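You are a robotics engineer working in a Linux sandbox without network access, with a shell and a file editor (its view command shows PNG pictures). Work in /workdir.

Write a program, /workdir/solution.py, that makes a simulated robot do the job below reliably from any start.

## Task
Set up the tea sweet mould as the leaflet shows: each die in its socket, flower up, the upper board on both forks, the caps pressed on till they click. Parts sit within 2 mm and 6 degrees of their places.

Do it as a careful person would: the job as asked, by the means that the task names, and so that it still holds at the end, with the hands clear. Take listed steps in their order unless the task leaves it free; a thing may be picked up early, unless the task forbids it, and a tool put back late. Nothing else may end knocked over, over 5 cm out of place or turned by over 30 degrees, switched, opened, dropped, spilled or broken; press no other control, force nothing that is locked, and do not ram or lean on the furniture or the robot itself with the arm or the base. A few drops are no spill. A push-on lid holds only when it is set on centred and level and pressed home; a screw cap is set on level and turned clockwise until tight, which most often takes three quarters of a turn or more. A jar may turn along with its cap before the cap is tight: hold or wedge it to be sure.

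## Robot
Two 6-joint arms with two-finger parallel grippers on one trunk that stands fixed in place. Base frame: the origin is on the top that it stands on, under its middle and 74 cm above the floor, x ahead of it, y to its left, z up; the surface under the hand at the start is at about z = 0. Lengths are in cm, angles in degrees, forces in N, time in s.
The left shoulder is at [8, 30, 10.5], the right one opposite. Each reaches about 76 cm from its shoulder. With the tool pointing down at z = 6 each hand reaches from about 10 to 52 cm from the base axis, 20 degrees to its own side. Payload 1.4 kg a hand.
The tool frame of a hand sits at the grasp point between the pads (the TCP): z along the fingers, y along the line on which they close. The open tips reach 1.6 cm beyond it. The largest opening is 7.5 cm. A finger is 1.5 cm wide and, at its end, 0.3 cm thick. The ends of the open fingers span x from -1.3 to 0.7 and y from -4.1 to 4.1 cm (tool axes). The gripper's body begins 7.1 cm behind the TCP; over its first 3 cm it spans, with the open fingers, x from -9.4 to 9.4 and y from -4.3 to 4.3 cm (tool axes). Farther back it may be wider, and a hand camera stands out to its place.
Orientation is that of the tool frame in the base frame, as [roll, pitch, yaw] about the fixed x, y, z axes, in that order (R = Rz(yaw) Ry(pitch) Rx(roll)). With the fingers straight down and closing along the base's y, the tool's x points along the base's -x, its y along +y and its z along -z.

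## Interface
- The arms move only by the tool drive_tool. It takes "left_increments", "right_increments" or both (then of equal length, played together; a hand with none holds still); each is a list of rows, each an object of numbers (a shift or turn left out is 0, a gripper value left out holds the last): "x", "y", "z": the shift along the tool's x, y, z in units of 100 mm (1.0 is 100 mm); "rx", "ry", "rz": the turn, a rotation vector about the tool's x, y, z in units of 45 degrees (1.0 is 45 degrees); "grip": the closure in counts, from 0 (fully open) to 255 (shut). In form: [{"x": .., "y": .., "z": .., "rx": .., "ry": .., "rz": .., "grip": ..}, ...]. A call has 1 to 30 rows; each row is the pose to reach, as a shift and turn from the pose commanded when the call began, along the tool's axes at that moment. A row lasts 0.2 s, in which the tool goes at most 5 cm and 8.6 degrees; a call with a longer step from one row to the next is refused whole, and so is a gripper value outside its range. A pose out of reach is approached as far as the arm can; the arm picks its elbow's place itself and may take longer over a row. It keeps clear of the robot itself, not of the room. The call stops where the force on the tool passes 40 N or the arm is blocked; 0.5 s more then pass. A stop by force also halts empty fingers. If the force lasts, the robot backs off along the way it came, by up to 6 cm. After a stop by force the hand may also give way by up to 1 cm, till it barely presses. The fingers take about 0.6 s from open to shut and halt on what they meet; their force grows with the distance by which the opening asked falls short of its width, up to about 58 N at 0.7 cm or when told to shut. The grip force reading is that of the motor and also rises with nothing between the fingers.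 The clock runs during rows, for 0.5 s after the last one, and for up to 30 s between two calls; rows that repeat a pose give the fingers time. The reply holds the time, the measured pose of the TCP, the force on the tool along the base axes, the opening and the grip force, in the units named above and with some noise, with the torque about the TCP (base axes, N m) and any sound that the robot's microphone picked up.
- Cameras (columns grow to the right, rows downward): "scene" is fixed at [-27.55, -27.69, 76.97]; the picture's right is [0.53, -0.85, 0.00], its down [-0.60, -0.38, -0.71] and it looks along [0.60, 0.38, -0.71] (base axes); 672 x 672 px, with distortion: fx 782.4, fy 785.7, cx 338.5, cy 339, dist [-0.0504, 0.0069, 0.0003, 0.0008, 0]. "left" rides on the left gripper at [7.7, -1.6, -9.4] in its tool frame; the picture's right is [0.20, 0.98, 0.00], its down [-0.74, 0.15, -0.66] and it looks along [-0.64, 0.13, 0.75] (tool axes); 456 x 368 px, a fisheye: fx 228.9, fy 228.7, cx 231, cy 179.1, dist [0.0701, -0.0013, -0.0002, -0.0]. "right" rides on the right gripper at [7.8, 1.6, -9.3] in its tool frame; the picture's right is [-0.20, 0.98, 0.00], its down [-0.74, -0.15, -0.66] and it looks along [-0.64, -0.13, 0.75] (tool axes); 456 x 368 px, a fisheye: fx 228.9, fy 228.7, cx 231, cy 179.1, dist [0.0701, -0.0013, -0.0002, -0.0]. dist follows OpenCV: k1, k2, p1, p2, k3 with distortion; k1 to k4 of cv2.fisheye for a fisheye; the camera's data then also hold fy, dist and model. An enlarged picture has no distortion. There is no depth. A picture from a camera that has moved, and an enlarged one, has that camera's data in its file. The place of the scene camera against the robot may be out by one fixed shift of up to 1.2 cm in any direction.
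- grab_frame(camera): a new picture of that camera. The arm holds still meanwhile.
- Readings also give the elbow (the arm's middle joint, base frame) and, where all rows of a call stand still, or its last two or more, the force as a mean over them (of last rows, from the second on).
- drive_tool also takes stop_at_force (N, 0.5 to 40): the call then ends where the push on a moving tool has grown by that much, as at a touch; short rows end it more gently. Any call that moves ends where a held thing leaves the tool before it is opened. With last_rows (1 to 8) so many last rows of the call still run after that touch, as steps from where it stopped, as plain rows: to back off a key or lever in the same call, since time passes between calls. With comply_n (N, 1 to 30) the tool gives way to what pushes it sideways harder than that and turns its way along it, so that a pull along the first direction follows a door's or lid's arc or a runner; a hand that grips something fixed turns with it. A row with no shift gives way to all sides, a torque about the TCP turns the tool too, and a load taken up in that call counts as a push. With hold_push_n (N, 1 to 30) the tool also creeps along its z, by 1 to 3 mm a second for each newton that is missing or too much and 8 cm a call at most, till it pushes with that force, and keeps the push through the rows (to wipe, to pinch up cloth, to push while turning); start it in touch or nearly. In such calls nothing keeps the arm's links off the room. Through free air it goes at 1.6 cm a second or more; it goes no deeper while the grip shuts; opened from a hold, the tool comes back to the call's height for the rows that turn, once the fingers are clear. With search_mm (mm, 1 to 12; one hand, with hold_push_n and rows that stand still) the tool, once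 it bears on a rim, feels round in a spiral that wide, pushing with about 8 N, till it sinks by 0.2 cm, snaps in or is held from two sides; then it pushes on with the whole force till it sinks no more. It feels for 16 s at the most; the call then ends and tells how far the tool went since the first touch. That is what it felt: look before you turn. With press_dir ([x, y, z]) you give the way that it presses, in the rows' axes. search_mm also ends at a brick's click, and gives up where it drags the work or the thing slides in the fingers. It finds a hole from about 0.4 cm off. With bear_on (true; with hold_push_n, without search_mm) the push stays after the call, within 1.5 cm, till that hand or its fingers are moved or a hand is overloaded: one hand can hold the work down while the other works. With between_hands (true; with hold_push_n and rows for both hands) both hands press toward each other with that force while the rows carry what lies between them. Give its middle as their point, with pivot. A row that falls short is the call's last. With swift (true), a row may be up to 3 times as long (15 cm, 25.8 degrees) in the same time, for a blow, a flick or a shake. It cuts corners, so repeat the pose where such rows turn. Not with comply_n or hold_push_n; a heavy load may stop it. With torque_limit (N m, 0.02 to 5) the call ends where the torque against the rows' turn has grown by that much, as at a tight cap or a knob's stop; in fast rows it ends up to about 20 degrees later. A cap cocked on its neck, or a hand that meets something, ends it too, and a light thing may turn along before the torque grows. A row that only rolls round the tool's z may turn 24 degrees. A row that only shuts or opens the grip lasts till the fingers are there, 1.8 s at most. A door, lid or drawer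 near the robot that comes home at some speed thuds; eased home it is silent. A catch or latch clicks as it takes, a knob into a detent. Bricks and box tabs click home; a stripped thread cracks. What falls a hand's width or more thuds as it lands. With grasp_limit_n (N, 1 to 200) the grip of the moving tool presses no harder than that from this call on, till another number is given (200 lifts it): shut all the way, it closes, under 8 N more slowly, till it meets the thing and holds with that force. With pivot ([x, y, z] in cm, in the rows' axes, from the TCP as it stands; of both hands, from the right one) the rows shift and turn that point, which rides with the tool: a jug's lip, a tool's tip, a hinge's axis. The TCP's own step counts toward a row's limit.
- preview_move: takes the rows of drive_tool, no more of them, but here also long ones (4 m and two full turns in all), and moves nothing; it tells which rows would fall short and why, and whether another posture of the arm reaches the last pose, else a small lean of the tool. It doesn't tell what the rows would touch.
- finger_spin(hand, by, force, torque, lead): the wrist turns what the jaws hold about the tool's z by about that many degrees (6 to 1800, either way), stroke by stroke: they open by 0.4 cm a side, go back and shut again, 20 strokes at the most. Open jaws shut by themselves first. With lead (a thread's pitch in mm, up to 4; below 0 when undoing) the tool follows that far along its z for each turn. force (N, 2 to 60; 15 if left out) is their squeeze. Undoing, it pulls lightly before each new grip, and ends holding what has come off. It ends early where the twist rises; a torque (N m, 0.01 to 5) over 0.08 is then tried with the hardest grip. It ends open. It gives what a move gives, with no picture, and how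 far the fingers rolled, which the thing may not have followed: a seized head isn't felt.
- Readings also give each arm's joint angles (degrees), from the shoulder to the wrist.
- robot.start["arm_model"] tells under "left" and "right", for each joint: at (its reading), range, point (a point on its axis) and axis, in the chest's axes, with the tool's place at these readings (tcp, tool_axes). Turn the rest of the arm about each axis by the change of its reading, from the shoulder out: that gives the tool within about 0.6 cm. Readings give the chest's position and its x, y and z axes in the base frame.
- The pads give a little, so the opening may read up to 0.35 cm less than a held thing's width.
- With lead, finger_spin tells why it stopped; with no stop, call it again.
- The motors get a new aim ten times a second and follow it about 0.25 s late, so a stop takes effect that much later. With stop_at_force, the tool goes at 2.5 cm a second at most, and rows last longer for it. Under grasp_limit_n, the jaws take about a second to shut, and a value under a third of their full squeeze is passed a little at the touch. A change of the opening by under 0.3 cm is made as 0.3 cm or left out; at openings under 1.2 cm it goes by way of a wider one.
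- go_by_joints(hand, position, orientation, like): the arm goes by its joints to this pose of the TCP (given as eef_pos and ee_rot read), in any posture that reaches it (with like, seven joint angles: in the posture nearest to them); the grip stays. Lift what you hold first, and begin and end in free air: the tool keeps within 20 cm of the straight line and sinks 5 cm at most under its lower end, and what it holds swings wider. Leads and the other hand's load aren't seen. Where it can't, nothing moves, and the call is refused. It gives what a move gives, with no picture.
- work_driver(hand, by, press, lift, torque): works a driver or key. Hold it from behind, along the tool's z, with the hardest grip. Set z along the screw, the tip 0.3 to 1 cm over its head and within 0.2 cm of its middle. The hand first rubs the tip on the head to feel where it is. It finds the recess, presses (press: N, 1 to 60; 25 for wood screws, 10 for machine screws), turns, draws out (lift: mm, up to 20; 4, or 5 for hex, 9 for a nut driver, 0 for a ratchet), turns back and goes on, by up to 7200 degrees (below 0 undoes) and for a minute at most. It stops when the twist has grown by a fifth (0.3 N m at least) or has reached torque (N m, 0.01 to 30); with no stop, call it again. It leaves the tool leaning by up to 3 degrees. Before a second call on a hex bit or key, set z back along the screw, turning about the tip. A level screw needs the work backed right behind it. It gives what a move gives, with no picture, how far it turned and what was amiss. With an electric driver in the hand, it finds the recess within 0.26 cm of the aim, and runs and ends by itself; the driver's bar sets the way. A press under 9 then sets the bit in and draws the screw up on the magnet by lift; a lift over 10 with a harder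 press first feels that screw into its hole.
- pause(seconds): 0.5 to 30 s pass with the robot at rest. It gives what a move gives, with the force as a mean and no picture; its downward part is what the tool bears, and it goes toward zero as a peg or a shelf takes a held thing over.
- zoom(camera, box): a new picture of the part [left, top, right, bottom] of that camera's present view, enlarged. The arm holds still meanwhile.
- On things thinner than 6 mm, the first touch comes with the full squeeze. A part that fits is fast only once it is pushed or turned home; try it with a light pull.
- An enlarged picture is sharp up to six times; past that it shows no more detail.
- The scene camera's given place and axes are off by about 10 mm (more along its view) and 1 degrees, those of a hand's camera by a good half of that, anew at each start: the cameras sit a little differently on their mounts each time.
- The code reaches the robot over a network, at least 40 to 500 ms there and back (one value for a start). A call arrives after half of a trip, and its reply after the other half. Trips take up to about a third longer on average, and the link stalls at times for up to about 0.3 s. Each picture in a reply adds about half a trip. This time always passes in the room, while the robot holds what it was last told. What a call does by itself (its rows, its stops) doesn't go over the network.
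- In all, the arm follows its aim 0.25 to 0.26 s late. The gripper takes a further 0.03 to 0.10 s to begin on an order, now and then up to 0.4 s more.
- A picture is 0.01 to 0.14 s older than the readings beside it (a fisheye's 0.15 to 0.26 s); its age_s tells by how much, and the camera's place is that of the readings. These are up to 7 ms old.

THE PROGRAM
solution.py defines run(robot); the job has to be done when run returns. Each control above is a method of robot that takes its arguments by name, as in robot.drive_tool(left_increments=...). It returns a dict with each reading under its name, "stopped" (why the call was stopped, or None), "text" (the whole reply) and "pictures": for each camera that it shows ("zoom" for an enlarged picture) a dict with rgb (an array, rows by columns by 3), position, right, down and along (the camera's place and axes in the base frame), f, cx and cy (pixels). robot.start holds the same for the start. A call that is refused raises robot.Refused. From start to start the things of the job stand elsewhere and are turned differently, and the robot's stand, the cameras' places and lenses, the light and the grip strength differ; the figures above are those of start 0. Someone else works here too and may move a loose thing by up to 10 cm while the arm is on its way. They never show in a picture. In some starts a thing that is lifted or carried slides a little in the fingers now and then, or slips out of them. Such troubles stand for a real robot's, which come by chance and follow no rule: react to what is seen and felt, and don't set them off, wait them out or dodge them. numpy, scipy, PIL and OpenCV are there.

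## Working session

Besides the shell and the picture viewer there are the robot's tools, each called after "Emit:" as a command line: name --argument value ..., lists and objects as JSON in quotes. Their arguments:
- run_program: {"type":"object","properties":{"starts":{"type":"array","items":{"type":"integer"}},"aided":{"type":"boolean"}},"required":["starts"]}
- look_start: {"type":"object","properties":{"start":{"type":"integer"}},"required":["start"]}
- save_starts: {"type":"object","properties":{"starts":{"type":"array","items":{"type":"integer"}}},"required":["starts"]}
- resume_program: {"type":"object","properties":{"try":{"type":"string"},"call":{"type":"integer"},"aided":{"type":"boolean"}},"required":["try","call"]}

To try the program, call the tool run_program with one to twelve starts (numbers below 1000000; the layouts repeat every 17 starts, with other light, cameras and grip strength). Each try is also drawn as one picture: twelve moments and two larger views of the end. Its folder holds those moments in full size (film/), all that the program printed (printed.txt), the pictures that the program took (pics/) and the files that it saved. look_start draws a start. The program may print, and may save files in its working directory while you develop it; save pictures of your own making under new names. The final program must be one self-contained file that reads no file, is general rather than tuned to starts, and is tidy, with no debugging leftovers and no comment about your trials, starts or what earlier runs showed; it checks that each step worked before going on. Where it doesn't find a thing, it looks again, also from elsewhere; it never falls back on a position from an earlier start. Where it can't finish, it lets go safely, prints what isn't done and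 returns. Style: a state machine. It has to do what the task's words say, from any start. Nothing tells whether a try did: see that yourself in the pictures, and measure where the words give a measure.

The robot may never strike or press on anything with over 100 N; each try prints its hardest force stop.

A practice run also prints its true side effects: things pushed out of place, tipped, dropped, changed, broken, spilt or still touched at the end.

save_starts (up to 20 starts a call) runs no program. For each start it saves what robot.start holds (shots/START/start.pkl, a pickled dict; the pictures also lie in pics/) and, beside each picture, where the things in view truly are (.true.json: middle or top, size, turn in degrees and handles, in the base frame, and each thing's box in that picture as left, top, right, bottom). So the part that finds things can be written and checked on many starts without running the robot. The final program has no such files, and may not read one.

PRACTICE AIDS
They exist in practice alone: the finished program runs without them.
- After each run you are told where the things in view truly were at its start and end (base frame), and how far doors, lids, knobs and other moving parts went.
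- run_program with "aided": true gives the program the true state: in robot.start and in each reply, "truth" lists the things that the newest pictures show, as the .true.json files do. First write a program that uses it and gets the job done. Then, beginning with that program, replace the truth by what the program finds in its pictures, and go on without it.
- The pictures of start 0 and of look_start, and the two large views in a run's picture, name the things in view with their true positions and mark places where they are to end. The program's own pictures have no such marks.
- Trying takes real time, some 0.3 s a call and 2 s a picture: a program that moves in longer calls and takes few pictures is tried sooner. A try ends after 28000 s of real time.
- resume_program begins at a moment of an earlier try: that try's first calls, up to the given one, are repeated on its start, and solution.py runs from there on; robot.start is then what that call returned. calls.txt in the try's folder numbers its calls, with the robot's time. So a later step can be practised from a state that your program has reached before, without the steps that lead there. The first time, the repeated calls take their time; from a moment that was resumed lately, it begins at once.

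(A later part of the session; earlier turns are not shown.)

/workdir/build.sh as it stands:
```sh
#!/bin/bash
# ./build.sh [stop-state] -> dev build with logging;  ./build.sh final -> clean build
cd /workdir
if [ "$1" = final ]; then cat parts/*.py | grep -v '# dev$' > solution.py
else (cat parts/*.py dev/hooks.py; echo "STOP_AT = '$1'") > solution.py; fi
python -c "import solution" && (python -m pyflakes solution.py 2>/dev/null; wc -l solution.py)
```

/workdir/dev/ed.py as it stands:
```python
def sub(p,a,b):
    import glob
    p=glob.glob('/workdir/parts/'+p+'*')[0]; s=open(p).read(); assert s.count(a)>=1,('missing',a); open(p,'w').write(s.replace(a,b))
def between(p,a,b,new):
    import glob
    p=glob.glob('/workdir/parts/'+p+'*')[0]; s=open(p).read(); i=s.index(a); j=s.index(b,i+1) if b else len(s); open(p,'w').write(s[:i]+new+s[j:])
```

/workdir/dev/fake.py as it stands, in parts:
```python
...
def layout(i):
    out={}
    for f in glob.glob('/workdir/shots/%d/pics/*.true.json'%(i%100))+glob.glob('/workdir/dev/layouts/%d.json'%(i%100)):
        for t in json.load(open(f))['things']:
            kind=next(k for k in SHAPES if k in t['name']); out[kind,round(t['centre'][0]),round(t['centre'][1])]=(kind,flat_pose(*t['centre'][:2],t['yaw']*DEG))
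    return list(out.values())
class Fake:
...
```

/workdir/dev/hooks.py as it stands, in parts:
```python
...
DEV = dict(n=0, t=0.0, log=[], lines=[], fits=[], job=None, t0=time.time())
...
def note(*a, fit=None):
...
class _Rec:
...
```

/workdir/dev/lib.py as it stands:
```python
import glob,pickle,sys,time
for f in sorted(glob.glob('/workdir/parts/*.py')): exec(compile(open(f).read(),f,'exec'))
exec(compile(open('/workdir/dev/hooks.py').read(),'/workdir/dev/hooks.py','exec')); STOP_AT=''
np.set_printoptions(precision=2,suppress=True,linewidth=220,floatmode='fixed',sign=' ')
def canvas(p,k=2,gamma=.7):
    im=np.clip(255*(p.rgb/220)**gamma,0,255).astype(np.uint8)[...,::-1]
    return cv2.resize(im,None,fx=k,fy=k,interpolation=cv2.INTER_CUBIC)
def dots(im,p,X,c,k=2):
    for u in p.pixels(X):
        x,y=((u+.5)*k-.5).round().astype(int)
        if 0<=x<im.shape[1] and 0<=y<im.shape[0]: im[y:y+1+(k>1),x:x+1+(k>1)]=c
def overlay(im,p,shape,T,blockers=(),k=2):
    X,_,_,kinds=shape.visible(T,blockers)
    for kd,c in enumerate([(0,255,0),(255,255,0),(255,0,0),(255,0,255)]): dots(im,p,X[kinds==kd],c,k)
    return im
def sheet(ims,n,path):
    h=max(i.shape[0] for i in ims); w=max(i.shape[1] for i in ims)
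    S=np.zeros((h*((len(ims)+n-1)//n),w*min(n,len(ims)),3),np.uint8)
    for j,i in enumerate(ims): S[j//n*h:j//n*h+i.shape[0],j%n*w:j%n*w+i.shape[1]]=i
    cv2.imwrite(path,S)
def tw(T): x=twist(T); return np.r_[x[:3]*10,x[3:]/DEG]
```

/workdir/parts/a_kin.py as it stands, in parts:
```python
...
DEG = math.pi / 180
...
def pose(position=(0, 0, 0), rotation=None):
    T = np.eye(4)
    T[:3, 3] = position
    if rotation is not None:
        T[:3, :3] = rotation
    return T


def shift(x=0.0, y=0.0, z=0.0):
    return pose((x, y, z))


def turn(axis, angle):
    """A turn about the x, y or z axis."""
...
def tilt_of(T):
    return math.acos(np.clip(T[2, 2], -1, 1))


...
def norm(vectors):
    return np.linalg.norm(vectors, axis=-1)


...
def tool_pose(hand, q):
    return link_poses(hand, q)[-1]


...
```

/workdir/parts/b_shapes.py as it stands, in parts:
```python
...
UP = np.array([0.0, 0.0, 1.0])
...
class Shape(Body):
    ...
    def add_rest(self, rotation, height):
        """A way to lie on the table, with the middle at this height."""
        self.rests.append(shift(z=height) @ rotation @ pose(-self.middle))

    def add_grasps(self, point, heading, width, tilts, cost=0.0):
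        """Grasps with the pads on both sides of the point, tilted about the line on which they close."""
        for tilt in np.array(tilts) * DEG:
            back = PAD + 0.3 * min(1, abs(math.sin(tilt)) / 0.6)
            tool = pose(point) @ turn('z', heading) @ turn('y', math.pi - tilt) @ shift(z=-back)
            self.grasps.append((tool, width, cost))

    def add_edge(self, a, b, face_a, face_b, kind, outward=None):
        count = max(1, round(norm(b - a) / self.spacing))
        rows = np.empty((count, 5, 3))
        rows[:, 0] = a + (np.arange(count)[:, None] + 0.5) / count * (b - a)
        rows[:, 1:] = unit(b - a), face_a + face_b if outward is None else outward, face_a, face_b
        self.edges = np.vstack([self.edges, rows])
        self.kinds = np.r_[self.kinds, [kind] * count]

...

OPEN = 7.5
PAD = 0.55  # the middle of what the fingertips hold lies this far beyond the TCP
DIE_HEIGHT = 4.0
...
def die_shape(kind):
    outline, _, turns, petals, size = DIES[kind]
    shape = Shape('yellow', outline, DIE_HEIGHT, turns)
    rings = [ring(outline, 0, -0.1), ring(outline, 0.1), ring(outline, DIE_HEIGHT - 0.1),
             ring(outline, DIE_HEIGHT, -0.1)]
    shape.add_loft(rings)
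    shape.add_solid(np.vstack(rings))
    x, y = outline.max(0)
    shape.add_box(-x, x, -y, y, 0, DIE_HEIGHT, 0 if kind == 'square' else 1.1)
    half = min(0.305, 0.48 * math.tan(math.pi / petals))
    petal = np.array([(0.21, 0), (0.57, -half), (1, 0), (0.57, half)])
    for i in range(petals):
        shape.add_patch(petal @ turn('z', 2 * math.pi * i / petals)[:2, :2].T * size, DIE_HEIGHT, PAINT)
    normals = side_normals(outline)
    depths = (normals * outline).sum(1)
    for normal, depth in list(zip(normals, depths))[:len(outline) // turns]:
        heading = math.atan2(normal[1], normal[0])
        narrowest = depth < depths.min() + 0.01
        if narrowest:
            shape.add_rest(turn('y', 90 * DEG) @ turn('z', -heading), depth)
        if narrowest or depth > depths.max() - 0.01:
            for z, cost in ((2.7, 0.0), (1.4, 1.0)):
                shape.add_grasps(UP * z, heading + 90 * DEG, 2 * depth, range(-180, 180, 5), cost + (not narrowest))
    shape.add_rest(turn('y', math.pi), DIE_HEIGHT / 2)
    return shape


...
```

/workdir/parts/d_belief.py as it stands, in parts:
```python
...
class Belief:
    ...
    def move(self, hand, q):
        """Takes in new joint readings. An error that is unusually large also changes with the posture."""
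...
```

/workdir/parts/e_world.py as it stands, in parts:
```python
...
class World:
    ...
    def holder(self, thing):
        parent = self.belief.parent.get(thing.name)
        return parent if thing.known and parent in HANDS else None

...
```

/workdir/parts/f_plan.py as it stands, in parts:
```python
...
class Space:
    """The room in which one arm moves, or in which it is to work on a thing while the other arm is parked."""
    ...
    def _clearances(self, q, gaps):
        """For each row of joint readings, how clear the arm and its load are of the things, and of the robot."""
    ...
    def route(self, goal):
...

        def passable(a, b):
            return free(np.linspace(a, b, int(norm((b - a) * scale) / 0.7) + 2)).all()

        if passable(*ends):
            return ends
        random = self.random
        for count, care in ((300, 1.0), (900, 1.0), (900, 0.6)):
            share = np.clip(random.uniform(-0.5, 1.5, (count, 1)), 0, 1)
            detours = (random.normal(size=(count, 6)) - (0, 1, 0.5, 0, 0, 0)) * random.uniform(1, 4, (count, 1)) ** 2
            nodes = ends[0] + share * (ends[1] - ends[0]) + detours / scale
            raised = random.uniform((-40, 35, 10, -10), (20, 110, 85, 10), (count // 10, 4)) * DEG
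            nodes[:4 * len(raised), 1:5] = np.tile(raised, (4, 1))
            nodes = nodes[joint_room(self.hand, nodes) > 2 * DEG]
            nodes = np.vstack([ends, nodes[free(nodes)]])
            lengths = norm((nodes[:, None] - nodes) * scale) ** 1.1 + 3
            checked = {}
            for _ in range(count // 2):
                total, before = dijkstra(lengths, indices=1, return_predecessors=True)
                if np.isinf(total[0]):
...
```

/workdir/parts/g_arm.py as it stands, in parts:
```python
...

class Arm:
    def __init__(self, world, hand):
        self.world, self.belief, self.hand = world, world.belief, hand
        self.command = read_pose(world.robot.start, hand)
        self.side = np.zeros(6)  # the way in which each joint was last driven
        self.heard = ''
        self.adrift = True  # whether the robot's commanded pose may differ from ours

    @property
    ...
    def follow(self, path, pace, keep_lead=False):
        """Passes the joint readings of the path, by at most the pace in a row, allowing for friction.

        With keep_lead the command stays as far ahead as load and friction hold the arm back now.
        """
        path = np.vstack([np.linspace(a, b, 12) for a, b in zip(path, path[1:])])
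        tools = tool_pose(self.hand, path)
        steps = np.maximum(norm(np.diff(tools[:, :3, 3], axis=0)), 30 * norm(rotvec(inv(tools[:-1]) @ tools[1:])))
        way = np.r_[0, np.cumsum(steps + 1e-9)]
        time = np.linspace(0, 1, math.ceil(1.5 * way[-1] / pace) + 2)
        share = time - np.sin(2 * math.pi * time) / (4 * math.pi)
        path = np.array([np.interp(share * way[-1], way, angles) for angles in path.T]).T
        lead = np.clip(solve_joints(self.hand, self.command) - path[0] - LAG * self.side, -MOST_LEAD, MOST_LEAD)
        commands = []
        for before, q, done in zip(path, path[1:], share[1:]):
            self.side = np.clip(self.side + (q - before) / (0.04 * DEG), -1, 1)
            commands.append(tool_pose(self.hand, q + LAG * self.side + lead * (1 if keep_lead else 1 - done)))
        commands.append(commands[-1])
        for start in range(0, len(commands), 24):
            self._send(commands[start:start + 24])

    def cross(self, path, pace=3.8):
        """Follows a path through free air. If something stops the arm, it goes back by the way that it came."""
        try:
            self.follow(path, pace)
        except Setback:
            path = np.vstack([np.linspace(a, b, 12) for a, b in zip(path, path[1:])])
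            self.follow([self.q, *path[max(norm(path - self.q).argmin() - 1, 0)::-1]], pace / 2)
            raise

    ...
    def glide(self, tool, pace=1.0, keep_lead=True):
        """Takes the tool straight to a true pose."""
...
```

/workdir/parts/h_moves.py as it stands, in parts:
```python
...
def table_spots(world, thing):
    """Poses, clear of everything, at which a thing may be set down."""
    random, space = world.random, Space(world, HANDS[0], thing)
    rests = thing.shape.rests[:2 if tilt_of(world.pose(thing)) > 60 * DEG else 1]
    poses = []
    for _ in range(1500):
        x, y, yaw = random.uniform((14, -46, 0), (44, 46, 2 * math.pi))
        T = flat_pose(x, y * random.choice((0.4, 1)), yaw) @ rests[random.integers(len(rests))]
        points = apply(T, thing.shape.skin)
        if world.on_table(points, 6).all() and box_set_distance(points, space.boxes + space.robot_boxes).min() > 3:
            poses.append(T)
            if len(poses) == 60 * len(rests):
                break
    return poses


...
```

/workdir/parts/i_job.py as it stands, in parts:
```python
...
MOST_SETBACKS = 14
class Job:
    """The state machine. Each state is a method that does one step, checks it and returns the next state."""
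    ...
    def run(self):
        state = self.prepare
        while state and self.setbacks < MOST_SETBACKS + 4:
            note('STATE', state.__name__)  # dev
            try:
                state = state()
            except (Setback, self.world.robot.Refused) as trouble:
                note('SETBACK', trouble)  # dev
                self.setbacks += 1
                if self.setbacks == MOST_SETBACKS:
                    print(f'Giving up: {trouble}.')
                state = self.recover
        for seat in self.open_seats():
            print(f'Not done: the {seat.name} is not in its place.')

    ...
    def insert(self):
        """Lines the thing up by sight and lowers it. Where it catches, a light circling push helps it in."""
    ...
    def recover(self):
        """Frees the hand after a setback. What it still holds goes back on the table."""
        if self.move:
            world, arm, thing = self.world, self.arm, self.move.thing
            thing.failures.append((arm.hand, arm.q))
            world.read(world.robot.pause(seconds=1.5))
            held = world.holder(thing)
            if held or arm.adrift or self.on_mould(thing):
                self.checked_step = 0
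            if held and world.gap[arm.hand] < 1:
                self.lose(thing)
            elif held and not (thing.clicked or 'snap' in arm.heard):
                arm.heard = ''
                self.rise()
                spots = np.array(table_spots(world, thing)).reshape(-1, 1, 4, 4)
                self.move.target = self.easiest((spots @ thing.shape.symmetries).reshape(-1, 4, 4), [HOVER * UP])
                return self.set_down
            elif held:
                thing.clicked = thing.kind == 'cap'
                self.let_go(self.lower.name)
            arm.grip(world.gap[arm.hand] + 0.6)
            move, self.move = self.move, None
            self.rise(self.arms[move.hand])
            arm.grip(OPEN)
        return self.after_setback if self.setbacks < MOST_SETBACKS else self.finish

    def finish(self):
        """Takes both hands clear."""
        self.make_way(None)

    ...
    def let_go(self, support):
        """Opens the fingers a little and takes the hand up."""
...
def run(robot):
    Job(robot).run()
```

```bash
cd /workdir/dev && python -c "
from ed import *
sub('b','200, 14, 100','200, 16, 100')" && (python fake.py 8 1 108 107 101 115 109 114 > /tmp/f1 & python fake.py 2 5 8 10 13 topple > /tmp/f2; wait; cat /tmp/f1 /tmp/f2)
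```

```text
8 cpu 21 sim 564 squ:R0/5 rou:L0/10 hex:L4/35 hex:R0/10 ova:R4/35 dia:R7/20 for:R4/20 for:R9/10 upp:L2/20 cap:R1/10 cap:R2/15 {' no way is free': 1}
1 cpu 8 sim 439 hex:R0/5 ova:R0/5 squ:R1/15 rou:R2/10 dia:R3/20 for:R6/15 for:R9/40 upp:R1/10 cap:R1/10 cap:R2/15 {}
108 cpu 7 sim 514 squ:R0/5 rou:L0/10 hex:L3/30 ova:R6/45 dia:R8/20 for:R6/5 for:R10/10 upp:R2/5 cap:R1/10 cap:R2/15 {}
107 cpu 7 sim 501 hex:R0/10 squ:R1/15 rou:R1/20 dia:R3/20 ova:L16/45>T ova:R0/10 for:R7/30 for:R8/20 upp:R2/15 cap:R1/10 cap:R3/25 {}
101 cpu 31 sim 547 hex:R0/5 ova:R0/5 squ:R1/15 rou:R2/10 dia:R3/20 for:R5/15 for:R14/35>T for:L8/0>T for:R2/20 upp:R1/10 cap:R1/10 cap:R2/15 {' no way is free': 1}
115 cpu 6 sim 488 squ:R1/15 hex:R2/20 dia:R4/20 ova:R6/40 rou:L7/35 for:R6/15 for:R14/10>T for:R8/35 upp:R4/25 cap:R2/15 cap:R4/30 {}
109 cpu 7 sim 530 dia:L0/5 squ:R1/15 rou:R2/15 ova:R3/15 hex:R4/25 for:R6/20 for:R7/15>T for:L0/5 upp:L3/25 cap:R2/20 cap:R4/30 {}
114 cpu 6 sim 425 squ:R0/5 hex:R0/5 rou:R0/5 ova:R1/10 dia:R3/20 for:R1/15 for:R6/15 upp:R1/10 cap:R1/5 cap:R8/45 {}
2 cpu 8 sim 262 hex:R0/0 squ:L2/25 ova:L4/30 rou:R23/40>T rou:L7/30 dia:Linf/90 dia:Linf/90 {" the diamond die can't be reached": 2}
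5 cpu 22 sim 341 ova:L1/10 rou:L25/40>T rou:R11/50 squ:Linf/0 hex:Linf/0 dia:Linf/90 squ:L29/40>T squ:R15/50>T squ:L0/10 hex:Linf/0 dia:Linf/90 {" the square die can't be reached": 1, " the hexagonal die can't be reached": 1}
8 cpu 51 sim 222 squ:R0/5 ova:R4/35 dia:R6/25 rou:L32/55>T {' no way is free': 3}
10 cpu 24 sim 323 hex:L1/15 rou:L30/40>T rou:R10/35 squ:Linf/0 ova:Linf/90 dia:Linf/0 squ:L28/40>T squ:R14/50>T squ:L1/20 ova:Linf/90 dia:Linf/0 {" the square die can't be reached": 1, " the oval die can't be reached": 1}
13 cpu 19 sim 188 dia:L2/25 rou:L25/55>T rou:L7/30 squ:Linf/0 ova:Linf/0 hex:Linf/0 squ:Linf/0 ova:Linf/0 hex:Linf/0 {" the square die can't be reached": 2}
```

```bash
cd /workdir/dev && grep -h " gap " ../runs/01[45]*/notes.txt | awk '{a[$5]=a[$5]" "$4} END{for(k in a) print k":"substr(a[k],1,100)}'; cat why.py; python - <<'E'
import sys; sys.argv=['x']
from fake import *
import fake
fake.LAY=layout(8); DEV['job']=j=Job(fake._Rec(Fake(8)))
r=Space.route
def rr(s,g):
    p=r(s,g)
    if p is None: print(s.hand,s.belief.readings[s.hand]/DEG,g/DEG,s._clearances(np.array([s.belief.readings[s.hand],g]),s.gap),tool_pose(s.hand,g)[:3,3],DEV['lines'][-1]); raise SystemExit
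    return p
Space.route=rr; j.run()
E
```

```text
3.40: 3.28 3.28 3.30 3.30 3.30 3.27 3.30 3.30 3.30 3.31 3.28 3.31 3.28 3.32 3.30 3.30 3.30 3.28 3.31 3.28
2.60: 2.48 2.48 2.44 2.52 2.46 2.46 2.49 2.43 2.46 2.49 2.44 2.49 2.52 2.44 2.44 2.44 2.52 2.50 2.46 2.43
3.50: 3.39 3.40
3.14: 3.04 3.05 3.06 3.03 3.03 3.04 3.04 3.04 3.04 3.04 3.04 3.04 3.04 3.04 3.04 3.04 3.04 3.04 3.04
6.20: 6.08 6.12 6.09 6.09 6.08 6.12 6.08 6.09 6.09
2.37: 2.24 2.27 2.28 2.29 2.26 2.29 2.27 2.24 2.26 2.26 2.26 2.28 2.28 2.27 2.29 2.26
5.60: 5.56 5.57 5.58 5.57 5.57 5.59 5.59 5.57 5.56 5.57 5.58 5.58 5.58 5.58 5.57 5.59 5.59 5.58
2.94: 2.84 2.86 2.85 2.84 2.84 2.86 2.85 2.84 2.84 2.85 2.85 2.86 2.86 2.83 2.85 2.86 2.88 2.85
2.40: 2.32 2.30 2.31 2.29 2.32 2.31 2.30 2.32 2.29 2.32 2.29 2.30 2.32 2.31 2.29 2.30 2.31 2.31 2.29
from fake import *
import fake
def setup(i):
    fake.LAY=layout(i); j=Job(Fake(i)); DEV['job']=j; j.world.scan(None); return j,j.world
if __name__=='__main__':
  for a in sys.argv[1:]:
    i,name=a.split(':'); j,w=setup(int(i)); th=next(t for t in w.things if t.name.startswith(name)); sh=th.shape
    tools,widths,costs=(np.array(c) for c in zip(*sh.grasps)); G=(w.pose(th)@sh.symmetries[:,None]@tools).reshape(-1,4,4); gaps=np.tile(np.minimum(widths+PICK_SPARE,OPEN),len(sh.symmetries))
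    print(a,w.pose(th)[:3,3])
    for h in HANDS:
        sp=Space(w,h,th,False); rows=[]
        q0=w.belief.joints(h,G); q1=w.belief.joints(h,shift(z=HOVER)@G); room=np.minimum(joint_room(h,q0),joint_room(h,q1))/DEG
        for k in np.flatnonzero((room>-14)&(G[:,2,2]<-.3)):
            c0,c1=(sp.clearance(q[k][None],gaps[k:k+1])[0] for q in (q0,q1)); rows.append((min(room[k]/10,c0,c1),room[k],c0,c1,np.arccos(-G[k,2,2])/DEG,*q0[k]/DEG))
        for r in sorted(rows)[::-1][:4]: print(' ',h,np.array(r[1:]))
left [  9.51  -9.47 124.88  70.91  34.46 101.41] [-52.27  38.83  60.39  45.28  -0.80  -1.14] (array([ 2.97,  3.50]), array([ 5.00,  5.00])) [ 39.21 -12.69  10.96] 50 159s STATE carry
```

```bash
cd /workdir/dev && cat > /tmp/e6.py <<'E'
import sys; sys.path.insert(0,'/workdir/dev')
from ed import *
sub('f','''            share = np.clip(random.uniform(-0.5, 1.5, (count, 1)), 0, 1)
''','''            share = np.clip(random.uniform(-0.5, 1.5, (count, 3)), 0, 1)[:, [0, 1, 1, 1, 2, 2]]
            share[::2] = share[::2, :1]
''')
sub('f','(20, 110, 85, 10)','(20, 130, 85, 10)')
between('b','    def add_grasps','    def add_edge','''    def add_grasps(self, point, heading, width, tilts, cost=0.0, aside=0.0):
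        """Grasps with the pads on both sides of the point, tilted about the line on which they close.

        They are shifted by aside toward the side from which the hand comes.
        """
        for tilt in np.array(tilts) * DEG:
            lean = np.clip(math.sin(tilt) / 0.6, -1, 1)
            tool = pose(point) @ turn('z', heading) @ shift(-aside * lean) @ turn('y', math.pi - tilt)
            self.grasps.append((tool @ shift(z=-PAD - 0.3 * abs(lean)), width, cost))

''')
between('b',"        narrowest = depth","    shape.add_rest(turn('y', math.pi), DIE",'''        if depth > depths.min() + 0.01:
            continue
        shape.add_rest(turn('y', 90 * DEG) @ turn('z', -heading), depth)
        ways = [(heading + 90 * DEG, 2 * depth, 0.0)]
        if kind in ('oval', 'hexagonal'):
            ways.append((heading, np.ptp(outline @ (-normal[1], normal[0])), 1.0 if kind == 'oval' else 4.0))
        for way, width, cost in ways:
            for z, extra in ((2.7, 0.0), (1.4, 1.0)):
                shape.add_grasps(UP * z, way, width, range(-180, 180, 5), cost + extra)
                shape.add_grasps(UP * z, way, width, np.r_[-150:-29:10, 30:151:10], cost + extra + 1.5, 0.55)
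''')
E
python /tmp/e6.py; sed -i 's/th,False)/th)/; s/sp.clearance(q\[k\]\[None\],gaps\[k:k+1\])\[0\]/np.min(sp._clearances(q[k][None],gaps[k:k+1]))/' why.py; (python fake.py 8 101 3 7 13 topple > /tmp/f1 & python fake.py 2 5 10 topple > /tmp/f2; python fake.py 8 101 7 >>/tmp/f2; wait; cat /tmp/f1 /tmp/f2)
```

```text
8 cpu 43 sim 659 squ:R0/5 ova:R4/35 dia:R6/25 rou:L28/55>T rou:R14/5>T rou:L8/50 hex:R39/55>T hex:R16/35 for:R4/20 for:R9/10 upp:L2/20 cap:R1/10 cap:R8/45 {' no way is free': 1}
101 cpu 29 sim 395 hex:R0/5 rou:L25/40>T rou:R8/30 squ:R32/40>T squ:L14/50>T squ:R0/10 ova:Linf/0 dia:R20/52>T dia:R3/20 ova:Linf/0 ova:Linf/0 {" the oval die can't be reached": 2}
3 cpu 20 sim 497 squ:L1/15 dia:R2/25 ova:R3/25 hex:L4/30 rou:R23/40>T rou:L7/30 for:R1/10 for:R8/35 upp:R2/20 cap:Linf/60 cap:Linf/60 cap:Linf/60 cap:Linf/60 {" the cap 1 can't be reached": 2}
7 cpu 38 sim 339 rou:L27/40>T rou:R13/35 squ:L14/50>T squ:R1/15 ova:Linf/90 hex:L37/55>T hex:L14/35 ova:Linf/90 dia:Linf/90 ova:Linf/90 dia:Linf/90 {" the oval die can't be reached": 2}
13 cpu 37 sim 422 dia:L2/25 rou:L25/55>T rou:L7/30 squ:Linf/0 ova:L38/40>T squ:Linf/0 ova:L24/0>T squ:Linf/0 ova:L16/50>T ova:L0/10 squ:Linf/0 hex:L36/40>T hex:R17/30 squ:Linf/0 squ:Linf/0 {" the square die can't be reached": 2}
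2 cpu 25 sim 623 hex:R0/0 squ:L2/25 ova:L4/30 rou:R22/40>T rou:L7/30 dia:L36/19>T dia:L19/52>T dia:R3/20 for:R1/0 for:R10/5>T for:R1/20 upp:R4/10 cap:Linf/60 cap:R15/10>T cap:L9/45 cap:Linf/60 cap:Linf/60 {" the cap 1 can't be reached": 2}
5 cpu 39 sim 879 ova:L1/10 rou:L25/40>T rou:R10/50 squ:L35/40>T squ:L22/15>T squ:L15/50>T squ:L0/10 hex:L34/40>T hex:R15/30 dia:L34/16>T dia:L21/52>T dia:L3/20 for:R1/15 for:L8/30 upp:L1/15 cap:R12/40 cap:R14/5>T cap:L8/45 {}
10 cpu 29 sim 470 hex:L1/15 rou:L25/40>T rou:R10/45 squ:L29/40>T squ:R14/50>T squ:L1/20 ova:L23/0>T ova:R15/50>T ova:L1/15 dia:Linf/0 dia:Linf/0 {" the diamond die can't be reached": 2}
8 cpu 8 sim 488 squ:R0/5 rou:L0/10 hex:L4/35 ova:R4/35 dia:R7/20 for:R4/20 for:R9/10 upp:L2/20 cap:R1/10 cap:R2/15 {}
101 cpu 21 sim 481 hex:R0/5 ova:R0/5 squ:R1/15 rou:R2/10 dia:R3/20 for:R5/15 for:R14/35>T for:R2/20 upp:R1/10 cap:R1/10 cap:R2/15 {}
7 cpu 8 sim 528 hex:R0/10 squ:R1/15 rou:R1/20 dia:R4/20 ova:L17/45>T ova:R0/10 for:R5/15 for:R14/30>T for:R3/30 upp:R2/15 cap:R1/10 cap:R3/25 {}
```

```bash
cd /workdir/dev && cat > /tmp/e7.py <<'E'
import sys; sys.path.insert(0,'/workdir/dev')
from ed import *
sub('h',"thing.shape.rests[:2 if tilt_of(world.pose(thing)) > 60 * DEG else 1]","thing.shape.rests[:1 + round(tilt_of(world.pose(thing)) / (100 * DEG))]")
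sub('g','''            path = np.vstack([np.linspace(a, b, 12) for a, b in zip(path, path[1:])])
            self.follow([self.q, *path[max(norm(path - self.q).argmin() - 1, 0)::-1]], pace / 2)
''','''            if self.world.gap[self.hand] > SHUT:
                path = subdivided(path)
                self.follow([self.q, *path[max(norm(path - self.q).argmin() - 1, 0)::-1]], pace / 2)
''')
sub('g','''        path = np.vstack([np.linspace(a, b, 12) for a, b in zip(path, path[1:])])
''','''        path = subdivided(path)
''')
sub('g','''class Arm:''','''def subdivided(path):
    return np.vstack([np.linspace(a, b, 12) for a, b in zip(path, path[1:])])


class Arm:''')
sub('g','''"""Follows a path through free air. If something stops the arm, it goes back by the way that it came."""''','''"""Follows a path through free air. If it is stopped, other than by a lost load, the arm goes back."""''')
sub('b','OPEN = 7.5\n','OPEN, SHUT = 7.5, 1.0\n')
sub('i','world.gap[arm.hand] < 1:','world.gap[arm.hand] < SHUT:')
between('i','        state = self.prepare\n','        for seat in self.open','''        state = self.prepare
        while state:
            note('STATE', state.__name__)  # dev
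            try:
                state = state()
            except (Setback, self.world.robot.Refused, np.linalg.LinAlgError) as trouble:
                note('SETBACK', trouble)  # dev
                self.setbacks += 1
                if self.setbacks == MOST_SETBACKS:
                    print(f'Giving up: {trouble}.')
                state = {3: self.abandon, 4: None}.get(self.setbacks - MOST_SETBACKS, self.recover)
''')
sub('i','''    def finish(self):''','''    def abandon(self):
        """The last resort: lowers what the hand still holds until it rests on something, and lets go."""
        if self.move and self.world.holder(self.move.thing):
            arm, before = self.arm, math.inf
            while before - arm.tool[2, 3] > 0.4:
                before = arm.tool[2, 3]
                arm.glide(shift(z=-0.8) @ arm.tool)
            self.let_go(None)
        return self.finish

    def finish(self):''')
sub('i','''                spots = np.array(table_spots(world, thing)).reshape(-1, 1, 4, 4)''','''                spots = np.reshape(table_spots(world, thing), (-1, 1, 4, 4))''')
E
python /tmp/e7.py; python fake.py 3; cd ..; ./build.sh; awk 'length>120 && !/# dev$/' parts/*.py
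```

```text
3 cpu 5 sim 504 rou:L0/10 squ:L1/15 dia:R2/25 ova:R3/25 hex:L4/30 for:R1/10 for:R8/35 upp:R2/20 cap:R1/10 cap:L2/20 {}
2094 solution.py
```

Emit:
run_program --starts '[1,4,5,15,19,24,25,27,28,31,32,33]'

```text
start 1: the program ran to its end; ended at 718 s after 462 calls; force stops 0; side effects: none; picture: runs/018_start1/film.png
truly, at the start (base frame, cm): lower die board middle [40.0, -19.6, 4.3], turned 126.0 degrees; round sweet die middle [9.7, 4.8, 2.0], turned -161.0 degrees; square sweet die middle [35.5, 4.9, 2.0], turned -86.0 degrees; oval sweet die middle [13.6, -4.1, 2.0], turned 2.0 degrees; hexagonal sweet die middle [26.5, 3.5, 2.0], turned -131.0 degrees; diamond sweet die middle [22.4, -4.8, 2.0], turned 106.0 degrees; upper cup board middle [29.6, -25.9, 1.2], turned -53.0 degrees; spacer fork middle [20.7, -30.5, 0.8], turned 180.0 degrees; spacer fork middle [60.3, -54.5, 0.8], turned -80.0 degrees; red post cap middle [26.1, -52.7, 1.1], turned -106.0 degrees; red post cap middle [21.1, -50.2, 1.1], turned 30.0 degrees; sweet mould leaflet middle [61.4, -20.5, 13.3], turned -53.0 degrees
truly, at the end (base frame, cm): lower die board middle [40.1, -19.5, 4.3], turned 127.0 degrees; round sweet die middle [45.8, -27.3, 4.6], turned 171.0 degrees; square sweet die middle [43.0, -23.4, 4.6], turned -53.0 degrees; oval sweet die middle [40.1, -19.6, 4.6], turned -53.0 degrees; hexagonal sweet die middle [37.2, -15.7, 4.6], turned -173.0 degrees; diamond sweet die middle [34.3, -11.9, 4.6], turned 126.0 degrees; upper cup board middle [40.1, -19.6, 6.4], turned 127.0 degrees; spacer fork middle [30.6, -6.8, 4.4], turned 127.0 degrees; spacer fork middle [49.6, -32.3, 4.4], turned -54.0 degrees; red post cap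 middle [31.5, -8.1, 8.7], turned -27.0 degrees; red post cap middle [48.6, -31.0, 8.7], turned 84.0 degrees

start 4: the program ran to its end; ended at 836 s after 543 calls; force stops 0; side effects: none; picture: runs/018_start4/film.png
truly, at the start (base frame, cm): lower die board middle [36.4, 0.8, 4.3], turned -100.0 degrees; round sweet die middle [7.0, 16.4, 2.0], turned 130.0 degrees; square sweet die middle [33.3, 38.3, 2.0], turned 87.0 degrees; oval sweet die middle [51.7, 16.1, 2.0], turned -147.0 degrees; hexagonal sweet die middle [12.4, 4.7, 2.0], turned -74.0 degrees; diamond sweet die middle [16.1, -7.7, 2.0], turned 112.0 degrees; upper cup board middle [23.4, -0.9, 1.2], turned -85.0 degrees; spacer fork middle [26.5, -39.5, 0.8], turned 9.0 degrees; spacer fork middle [41.6, -24.2, 0.8], turned -88.0 degrees; red post cap middle [47.2, -34.8, 1.1], turned -19.0 degrees; red post cap middle [12.7, -17.2, 1.1], turned 98.0 degrees; sweet mould leaflet middle [61.9, -9.2, 13.3], turned -84.0 degrees
truly, at the end (base frame, cm): lower die board middle [36.4, 0.8, 4.3], turned -100.0 degrees; round sweet die middle [38.1, 10.3, 4.6], turned 80.0 degrees; square sweet die middle [37.3, 5.5, 4.6], turned 80.0 degrees; oval sweet die middle [36.4, 0.8, 4.6], turned -100.0 degrees; hexagonal sweet die middle [35.6, -3.9, 4.6], turned -160.0 degrees; diamond sweet die middle [34.8, -8.6, 4.6], turned 80.0 degrees; upper cup board middle [36.4, 0.9, 6.4], turned -100.0 degrees; spacer fork middle [39.2, 16.4, 4.4], turned 81.0 degrees; spacer fork middle [33.7, -14.8, 4.4], turned -100.0 degrees; red post cap middle [34.0, -13.3, 8.7], turned 4.0 degrees; red post cap middle [38.9, 14.9, 8.7], turned -156.0 degrees

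start 5: the program ran to its end; ended at 609 s after 431 calls; force stops 0; side effects: none; picture: runs/018_start5/film.png
truly, at the start (base frame, cm): lower die board middle [39.3, 5.1, 4.3], turned -84.0 degrees; round sweet die middle [56.3, 40.2, 2.0], turned -41.0 degrees; square sweet die middle [29.4, 48.6, 2.0], turned -42.0 degrees; oval sweet die middle [40.1, 39.6, 2.0], turned -57.0 degrees; hexagonal sweet die middle [32.1, 41.0, 2.0], turned -97.0 degrees; diamond sweet die middle [30.0, 32.4, 2.0], turned -13.0 degrees; upper cup board middle [26.6, 10.5, 1.2], turned -101.0 degrees; spacer fork middle [14.5, -20.4, 0.8], turned -34.0 degrees; spacer fork middle [23.1, -23.7, 0.8], turned 46.0 degrees; red post cap middle [24.5, -11.5, 1.1], turned -139.0 degrees; red post cap middle [33.0, -18.3, 1.1], turned 3.0 degrees; sweet mould leaflet middle [63.5, 5.9, 13.3], turned -101.0 degrees
truly, at the end (base frame, cm): lower die board middle [39.4, 5.1, 4.3], turned -84.0 degrees; round sweet die middle [38.4, 14.7, 4.6], turned -107.0 degrees; square sweet die middle [38.9, 9.9, 4.6], turned -84.0 degrees; oval sweet die middle [39.4, 5.1, 4.6], turned -84.0 degrees; hexagonal sweet die middle [39.9, 0.3, 4.6], turned -144.0 degrees; diamond sweet die middle [40.4, -4.4, 4.6], turned -85.0 degrees; upper cup board middle [39.4, 5.1, 6.4], turned -84.0 degrees; spacer fork middle [37.8, 20.9, 4.4], turned 96.0 degrees; spacer fork middle [41.0, -10.7, 4.4], turned -84.0 degrees; red post cap middle [38.0, 19.4, 8.7], turned -78.0 degrees; red post cap middle [40.8, -9.1, 8.7], turned -20.0 degrees

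start 15: the program ran to its end; ended at 922 s after 712 calls; force stops 0; side effects: none; picture: runs/018_start15/film.png
truly, at the start (base frame, cm): lower die board middle [48.7, -12.3, 4.3], turned -47.0 degrees; round sweet die middle [17.6, -27.6, 2.0], turned 85.0 degrees; square sweet die middle [35.2, 6.8, 2.0], turned 89.0 degrees; oval sweet die middle [37.0, 13.2, 2.0], turned -146.0 degrees; hexagonal sweet die middle [16.2, -11.3, 2.0], turned -100.0 degrees; diamond sweet die middle [47.0, -24.4, 2.0], turned 117.0 degrees; upper cup board middle [35.0, -23.2, 1.2], turned -46.0 degrees; spacer fork middle [49.8, -42.6, 0.8], turned -159.0 degrees; spacer fork middle [40.0, -55.3, 0.8], turned -112.0 degrees; red post cap middle [53.6, -48.6, 1.1], turned 16.0 degrees; red post cap middle [34.5, -36.5, 1.1], turned 19.0 degrees; sweet mould leaflet middle [64.9, -3.2, 13.3], turned -53.0 degrees
truly, at the end (base frame, cm): lower die board middle [48.7, -12.3, 4.3], turned -46.0 degrees; round sweet die middle [42.1, -5.3, 4.6], turned -114.0 degrees; square sweet die middle [45.4, -8.8, 4.6], turned 44.0 degrees; oval sweet die middle [48.7, -12.3, 4.6], turned 134.0 degrees; hexagonal sweet die middle [52.0, -15.7, 4.6], turned -106.0 degrees; diamond sweet die middle [55.3, -19.2, 4.6], turned 134.0 degrees; upper cup board middle [48.7, -12.3, 6.4], turned -46.0 degrees; spacer fork middle [37.8, -0.8, 4.4], turned 134.0 degrees; spacer fork middle [59.6, -23.8, 4.4], turned -46.0 degrees; red post cap middle [58.5, -22.6, 8.7], turned 47.0 degrees; red post cap middle [38.8, -1.9, 8.7], turned 75.0 degrees

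start 19: the program ran to its end; ended at 693 s after 553 calls; force stops 0; side effects: none; picture: runs/018_start19/film.png
truly, at the start (base frame, cm): lower die board middle [34.6, -15.1, 4.3], turned -94.0 degrees; round sweet die middle [44.3, 8.8, 2.0], turned 80.0 degrees; square sweet die middle [33.9, 17.4, 2.0], turned -168.0 degrees; oval sweet die middle [55.4, 11.3, 2.0], turned -41.0 degrees; hexagonal sweet die middle [9.4, 7.0, 2.0], turned 163.0 degrees; diamond sweet die middle [12.0, 14.5, 2.0], turned -91.0 degrees; upper cup board middle [26.3, -11.2, 1.2], turned -94.0 degrees; spacer fork middle [41.4, -18.3, 0.8], turned -93.0 degrees; spacer fork middle [36.7, -38.3, 0.8], turned -63.0 degrees; red post cap middle [18.9, -15.7, 1.1], turned 172.0 degrees; red post cap middle [40.9, -31.5, 1.1], turned 59.0 degrees; sweet mould leaflet middle [63.5, -14.6, 13.3], turned -96.0 degrees
truly, at the end (base frame, cm): lower die board middle [34.7, -15.1, 4.3], turned -95.0 degrees; round sweet die middle [35.4, -5.5, 4.6], turned 40.0 degrees; square sweet die middle [35.1, -10.3, 4.6], turned 85.0 degrees; oval sweet die middle [34.7, -15.1, 4.6], turned -95.0 degrees; hexagonal sweet die middle [34.3, -19.9, 4.6], turned -155.0 degrees; diamond sweet die middle [33.9, -24.7, 4.6], turned 85.0 degrees; upper cup board middle [34.7, -15.1, 6.4], turned -95.0 degrees; spacer fork middle [35.9, 0.7, 4.4], turned 86.0 degrees; spacer fork middle [33.4, -30.9, 4.4], turned -94.0 degrees; red post cap middle [35.8, -0.9, 8.7], turned -155.0 degrees; red post cap middle [33.5, -29.4, 8.7], turned 70.0 degrees

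start 24: the program ran to its end; ended at 594 s after 476 calls; force stops 0; side effects: none; picture: runs/018_start24/film.png
truly, at the start (base frame, cm): lower die board middle [45.2, -20.9, 4.3], turned 123.0 degrees; round sweet die middle [29.4, 4.2, 2.0], turned 80.0 degrees; square sweet die middle [23.7, 8.8, 2.0], turned 152.0 degrees; oval sweet die middle [13.5, -25.1, 2.0], turned -50.0 degrees; hexagonal sweet die middle [17.6, -5.4, 2.0], turned 46.0 degrees; diamond sweet die middle [38.2, 5.7, 2.0], turned 32.0 degrees; upper cup board middle [29.6, -25.9, 1.2], turned -70.0 degrees; spacer fork middle [53.6, -14.1, 0.8], turned 128.0 degrees; spacer fork middle [60.3, -42.1, 0.8], turned 69.0 degrees; red post cap middle [46.9, -37.2, 1.1], turned 136.0 degrees; red post cap middle [38.1, -54.1, 1.1], turned -24.0 degrees; sweet mould leaflet middle [65.7, -4.5, 13.3], turned -46.0 degrees
truly, at the end (base frame, cm): lower die board middle [45.2, -20.9, 4.3], turned 123.0 degrees; round sweet die middle [50.5, -28.9, 4.6], turned 33.0 degrees; square sweet die middle [47.8, -24.8, 4.6], turned 123.0 degrees; oval sweet die middle [45.2, -20.9, 4.6], turned -57.0 degrees; hexagonal sweet die middle [42.6, -16.8, 4.6], turned 3.0 degrees; diamond sweet die middle [39.9, -12.9, 4.6], turned 123.0 degrees; upper cup board middle [45.2, -20.9, 6.4], turned 123.0 degrees; spacer fork middle [36.5, -7.6, 4.4], turned 123.0 degrees; spacer fork middle [54.0, -34.2, 4.4], turned -57.0 degrees; red post cap middle [53.1, -32.8, 8.7], turned 83.0 degrees; red post cap middle [37.3, -8.9, 8.7], turned 25.0 degrees

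start 25: the program ran to its end; ended at 666 s after 463 calls; force stops 0; side effects: none; picture: runs/018_start25/film.png
truly, at the start (base frame, cm): lower die board middle [36.4, -9.4, 4.3], turned -51.0 degrees; round sweet die middle [13.2, -10.7, 2.0], turned 178.0 degrees; square sweet die middle [13.1, 4.9, 2.0], turned 73.0 degrees; oval sweet die middle [19.4, 27.1, 2.0], turned 171.0 degrees; hexagonal sweet die middle [27.3, 27.1, 2.0], turned -150.0 degrees; diamond sweet die middle [5.9, -7.4, 2.0], turned -141.0 degrees; upper cup board middle [26.2, -16.3, 1.2], turned -58.0 degrees; spacer fork middle [17.5, -27.7, 0.8], turned 130.0 degrees; spacer fork middle [45.1, -53.8, 0.8], turned 134.0 degrees; red post cap middle [33.4, -41.5, 1.1], turned -135.0 degrees; red post cap middle [54.7, -35.5, 1.1], turned -155.0 degrees; sweet mould leaflet middle [49.1, 9.2, 13.3], turned -54.0 degrees
truly, at the end (base frame, cm): lower die board middle [36.4, -9.4, 4.3], turned -51.0 degrees; round sweet die middle [30.4, -1.9, 4.6], turned -142.0 degrees; square sweet die middle [33.4, -5.7, 4.6], turned 39.0 degrees; oval sweet die middle [36.4, -9.4, 4.6], turned 128.0 degrees; hexagonal sweet die middle [39.4, -13.2, 4.6], turned -51.0 degrees; diamond sweet die middle [42.4, -16.9, 4.6], turned 129.0 degrees; upper cup board middle [36.4, -9.4, 6.4], turned -51.0 degrees; spacer fork middle [46.3, -21.8, 4.4], turned -51.0 degrees; spacer fork middle [26.5, 3.0, 4.4], turned 128.0 degrees; red post cap middle [27.5, 1.8, 8.7], turned -79.0 degrees; red post cap middle [45.3, -20.6, 8.7], turned -151.0 degrees

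start 27: the program ran to its end; ended at 658 s after 473 calls; force stops 0; side effects: none; picture: runs/018_start27/film.png
truly, at the start (base frame, cm): lower die board middle [44.9, 9.1, 4.3], turned 84.0 degrees; round sweet die middle [37.8, 35.9, 2.0], turned 177.0 degrees; square sweet die middle [24.8, 45.7, 2.0], turned 67.0 degrees; oval sweet die middle [40.5, 44.2, 2.0], turned 70.0 degrees; hexagonal sweet die middle [50.8, 31.9, 2.0], turned 103.0 degrees; diamond sweet die middle [18.0, 13.7, 2.0], turned -170.0 degrees; upper cup board middle [30.8, 14.8, 1.2], turned -98.0 degrees; spacer fork middle [32.9, -27.3, 0.8], turned -72.0 degrees; spacer fork middle [33.6, -12.1, 0.8], turned -80.0 degrees; red post cap middle [14.6, -15.2, 1.1], turned -132.0 degrees; red post cap middle [53.3, -10.3, 1.1], turned -23.0 degrees; sweet mould leaflet middle [69.5, 12.5, 13.3], turned -106.0 degrees
truly, at the end (base frame, cm): lower die board middle [44.9, 9.1, 4.3], turned 84.0 degrees; round sweet die middle [43.9, -0.4, 4.6], turned 152.0 degrees; square sweet die middle [44.4, 4.4, 4.6], turned -6.0 degrees; oval sweet die middle [44.9, 9.1, 4.6], turned 84.0 degrees; hexagonal sweet die middle [45.4, 13.9, 4.6], turned 24.0 degrees; diamond sweet die middle [45.9, 18.7, 4.6], turned -96.0 degrees; upper cup board middle [44.9, 9.1, 6.4], turned 84.0 degrees; spacer fork middle [46.6, 24.9, 4.4], turned 84.0 degrees; spacer fork middle [43.3, -6.6, 4.4], turned -96.0 degrees; red post cap middle [46.4, 23.4, 8.7], turned -65.0 degrees; red post cap middle [43.4, -5.1, 8.7], turned -20.0 degrees

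start 28: the program ran to its end; ended at 766 s after 471 calls; force stops 0; side effects: none; picture: runs/018_start28/film.png
truly, at the start (base frame, cm): lower die board middle [35.4, 1.4, 4.3], turned -95.0 degrees; square sweet die middle [38.0, 25.4, 2.0], turned -75.0 degrees; oval sweet die middle [14.3, 18.8, 2.0], turned 174.0 degrees; hexagonal sweet die middle [26.5, 40.7, 2.0], turned 41.0 degrees; diamond sweet die middle [14.1, 5.4, 2.0], turned -78.0 degrees; upper cup board middle [26.6, 1.3, 1.2], turned -95.0 degrees; spacer fork middle [45.9, 4.7, 0.8], turned 99.0 degrees; spacer fork middle [40.9, -22.6, 0.8], turned 46.0 degrees; red post cap middle [26.9, -19.8, 1.1], turned 143.0 degrees; red post cap middle [24.6, -31.5, 1.1], turned 75.0 degrees; sweet mould leaflet middle [61.9, -0.9, 13.3], turned -102.0 degrees
truly, at the end (base frame, cm): lower die board middle [35.4, 1.4, 4.3], turned -94.0 degrees; round sweet die middle [36.1, 11.0, 4.6], turned 86.0 degrees; square sweet die middle [35.8, 6.2, 4.6], turned -95.0 degrees; oval sweet die middle [35.4, 1.3, 4.6], turned 86.0 degrees; hexagonal sweet die middle [35.0, -3.5, 4.6], turned -94.0 degrees; diamond sweet die middle [34.6, -8.2, 4.6], turned -94.0 degrees; upper cup board middle [35.3, 1.4, 6.4], turned -94.0 degrees; spacer fork middle [36.6, 17.2, 4.4], turned 86.0 degrees; red post cap middle [36.5, 15.6, 8.7], turned -173.0 degrees; red post cap middle [34.3, -12.9, 8.7], turned 131.0 degrees

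start 31: the program ran to its end; ended at 678 s after 494 calls; force stops 0; side effects: none; picture: runs/018_start31/film.png
truly, at the start (base frame, cm): lower die board middle [37.0, -22.0, 4.3], turned -52.0 degrees; round sweet die middle [14.3, -14.9, 2.0], turned -103.0 degrees; square sweet die middle [39.6, -9.7, 2.0], turned -7.0 degrees; oval sweet die middle [23.3, 9.5, 2.0], turned -30.0 degrees; hexagonal sweet die middle [11.8, -4.3, 2.0], turned -12.0 degrees; diamond sweet die middle [21.3, -22.1, 2.0], turned 25.0 degrees; upper cup board middle [22.4, -41.8, 1.2], turned 21.0 degrees; spacer fork middle [54.6, -30.4, 0.8], turned -84.0 degrees; spacer fork middle [49.9, -20.9, 0.8], turned -146.0 degrees; red post cap middle [47.0, -41.1, 1.1], turned -141.0 degrees; red post cap middle [69.3, -36.8, 1.1], turned -143.0 degrees; sweet mould leaflet middle [62.2, -9.9, 13.3], turned -55.0 degrees
truly, at the end (base frame, cm): lower die board middle [37.1, -21.8, 4.3], turned -54.0 degrees; round sweet die middle [31.4, -14.1, 4.6], turned -121.0 degrees; square sweet die middle [34.2, -18.0, 4.6], turned 37.0 degrees; oval sweet die middle [37.1, -21.8, 4.6], turned -54.0 degrees; hexagonal sweet die middle [40.0, -25.7, 4.6], turned -54.0 degrees; diamond sweet die middle [42.8, -29.6, 4.6], turned -53.0 degrees; upper cup board middle [37.1, -21.8, 6.4], turned -54.0 degrees; spacer fork middle [46.5, -34.6, 4.4], turned -54.0 degrees; spacer fork middle [27.7, -9.1, 4.4], turned 126.0 degrees; red post cap middle [20.8, -46.3, 1.3], turned 111.0 degrees; red post cap middle [28.6, -10.3, 8.7], turned -122.0 degrees; sweet mould leaflet middle [62.2, -9.9, 13.3], turned -55.0 degrees
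Giving up: row 1 steps farther than a row can; nothing moved.
Not done: the cap by the diamond die is not in its place.
Not done: the cap by the round die is not in its place.

start 32: the program ran to its end; ended at 2200 s after 1517 calls; force stops 0; side effects: none; picture: runs/018_start32/film.png
truly, at the start (base frame, cm): lower die board middle [48.7, -12.3, 4.3], turned -47.0 degrees; round sweet die middle [17.6, -27.6, 2.0], turned 85.0 degrees; square sweet die middle [35.2, 6.8, 2.0], turned 89.0 degrees; oval sweet die middle [37.0, 13.2, 2.0], turned -146.0 degrees; hexagonal sweet die middle [16.2, -11.3, 2.0], turned -100.0 degrees; diamond sweet die middle [47.0, -24.4, 2.0], turned 117.0 degrees; upper cup board middle [35.0, -23.2, 1.2], turned -46.0 degrees; spacer fork middle [49.8, -42.6, 0.8], turned -159.0 degrees; spacer fork middle [40.0, -55.3, 0.8], turned -112.0 degrees; red post cap middle [53.6, -48.6, 1.1], turned 16.0 degrees; red post cap middle [34.5, -36.5, 1.1], turned 19.0 degrees; sweet mould leaflet middle [64.9, -3.2, 13.3], turned -53.0 degrees
truly, at the end (base frame, cm): lower die board middle [49.1, -11.6, 4.3], turned -40.0 degrees; round sweet die middle [41.6, -5.5, 4.6], turned -107.0 degrees; square sweet die middle [45.3, -8.6, 4.6], turned 50.0 degrees; oval sweet die middle [49.0, -11.6, 4.6], turned 141.0 degrees; hexagonal sweet die middle [52.7, -14.7, 4.6], turned -100.0 degrees; diamond sweet die middle [56.4, -17.7, 4.6], turned 140.0 degrees; upper cup board middle [49.0, -11.6, 6.4], turned -40.0 degrees; spacer fork middle [61.2, -21.8, 4.4], turned -40.0 degrees; spacer fork middle [36.8, -1.5, 4.4], turned 140.0 degrees; red post cap middle [60.1, -20.7, 8.7], turned 45.0 degrees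; red post cap middle [38.0, -2.5, 8.7], turned 84.0 degrees

start 33: the program ran to its end; ended at 780 s after 472 calls; force stops 0; side effects: none; picture: runs/018_start33/film.png
truly, at the start (base frame, cm): lower die board middle [38.0, -1.3, 4.3], turned -78.0 degrees; round sweet die middle [45.9, 29.7, 2.0], turned 0.0 degrees; square sweet die middle [44.7, 3.8, 2.0], turned -111.0 degrees; oval sweet die middle [9.3, 11.5, 2.0], turned 145.0 degrees; hexagonal sweet die middle [24.7, 34.1, 2.0], turned -153.0 degrees; diamond sweet die middle [32.3, 26.2, 2.0], turned 116.0 degrees; upper cup board middle [24.7, -1.2, 1.2], turned -63.0 degrees; spacer fork middle [47.3, -21.2, 0.8], turned -174.0 degrees; spacer fork middle [23.5, -22.5, 0.8], turned 24.0 degrees; red post cap middle [51.0, -30.8, 1.1], turned 18.0 degrees; red post cap middle [30.6, -22.1, 1.1], turned 44.0 degrees; sweet mould leaflet middle [61.0, -4.9, 13.3], turned -75.0 degrees
truly, at the end (base frame, cm): lower die board middle [38.0, -1.3, 4.3], turned -78.0 degrees; round sweet die middle [35.9, 8.1, 4.6], turned -55.0 degrees; square sweet die middle [36.9, 3.4, 4.6], turned -168.0 degrees; oval sweet die middle [38.0, -1.3, 4.6], turned -78.0 degrees; hexagonal sweet die middle [39.0, -5.9, 4.6], turned 42.0 degrees; diamond sweet die middle [40.0, -10.7, 4.6], turned 102.0 degrees; upper cup board middle [37.9, -1.3, 6.4], turned -78.0 degrees; spacer fork middle [34.6, 14.2, 4.4], turned 103.0 degrees; spacer fork middle [41.3, -16.8, 4.4], turned -78.0 degrees; red post cap middle [34.9, 12.7, 8.7], turned 78.0 degrees; red post cap middle [41.0, -15.2, 8.7], turned 51.0 degrees
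```

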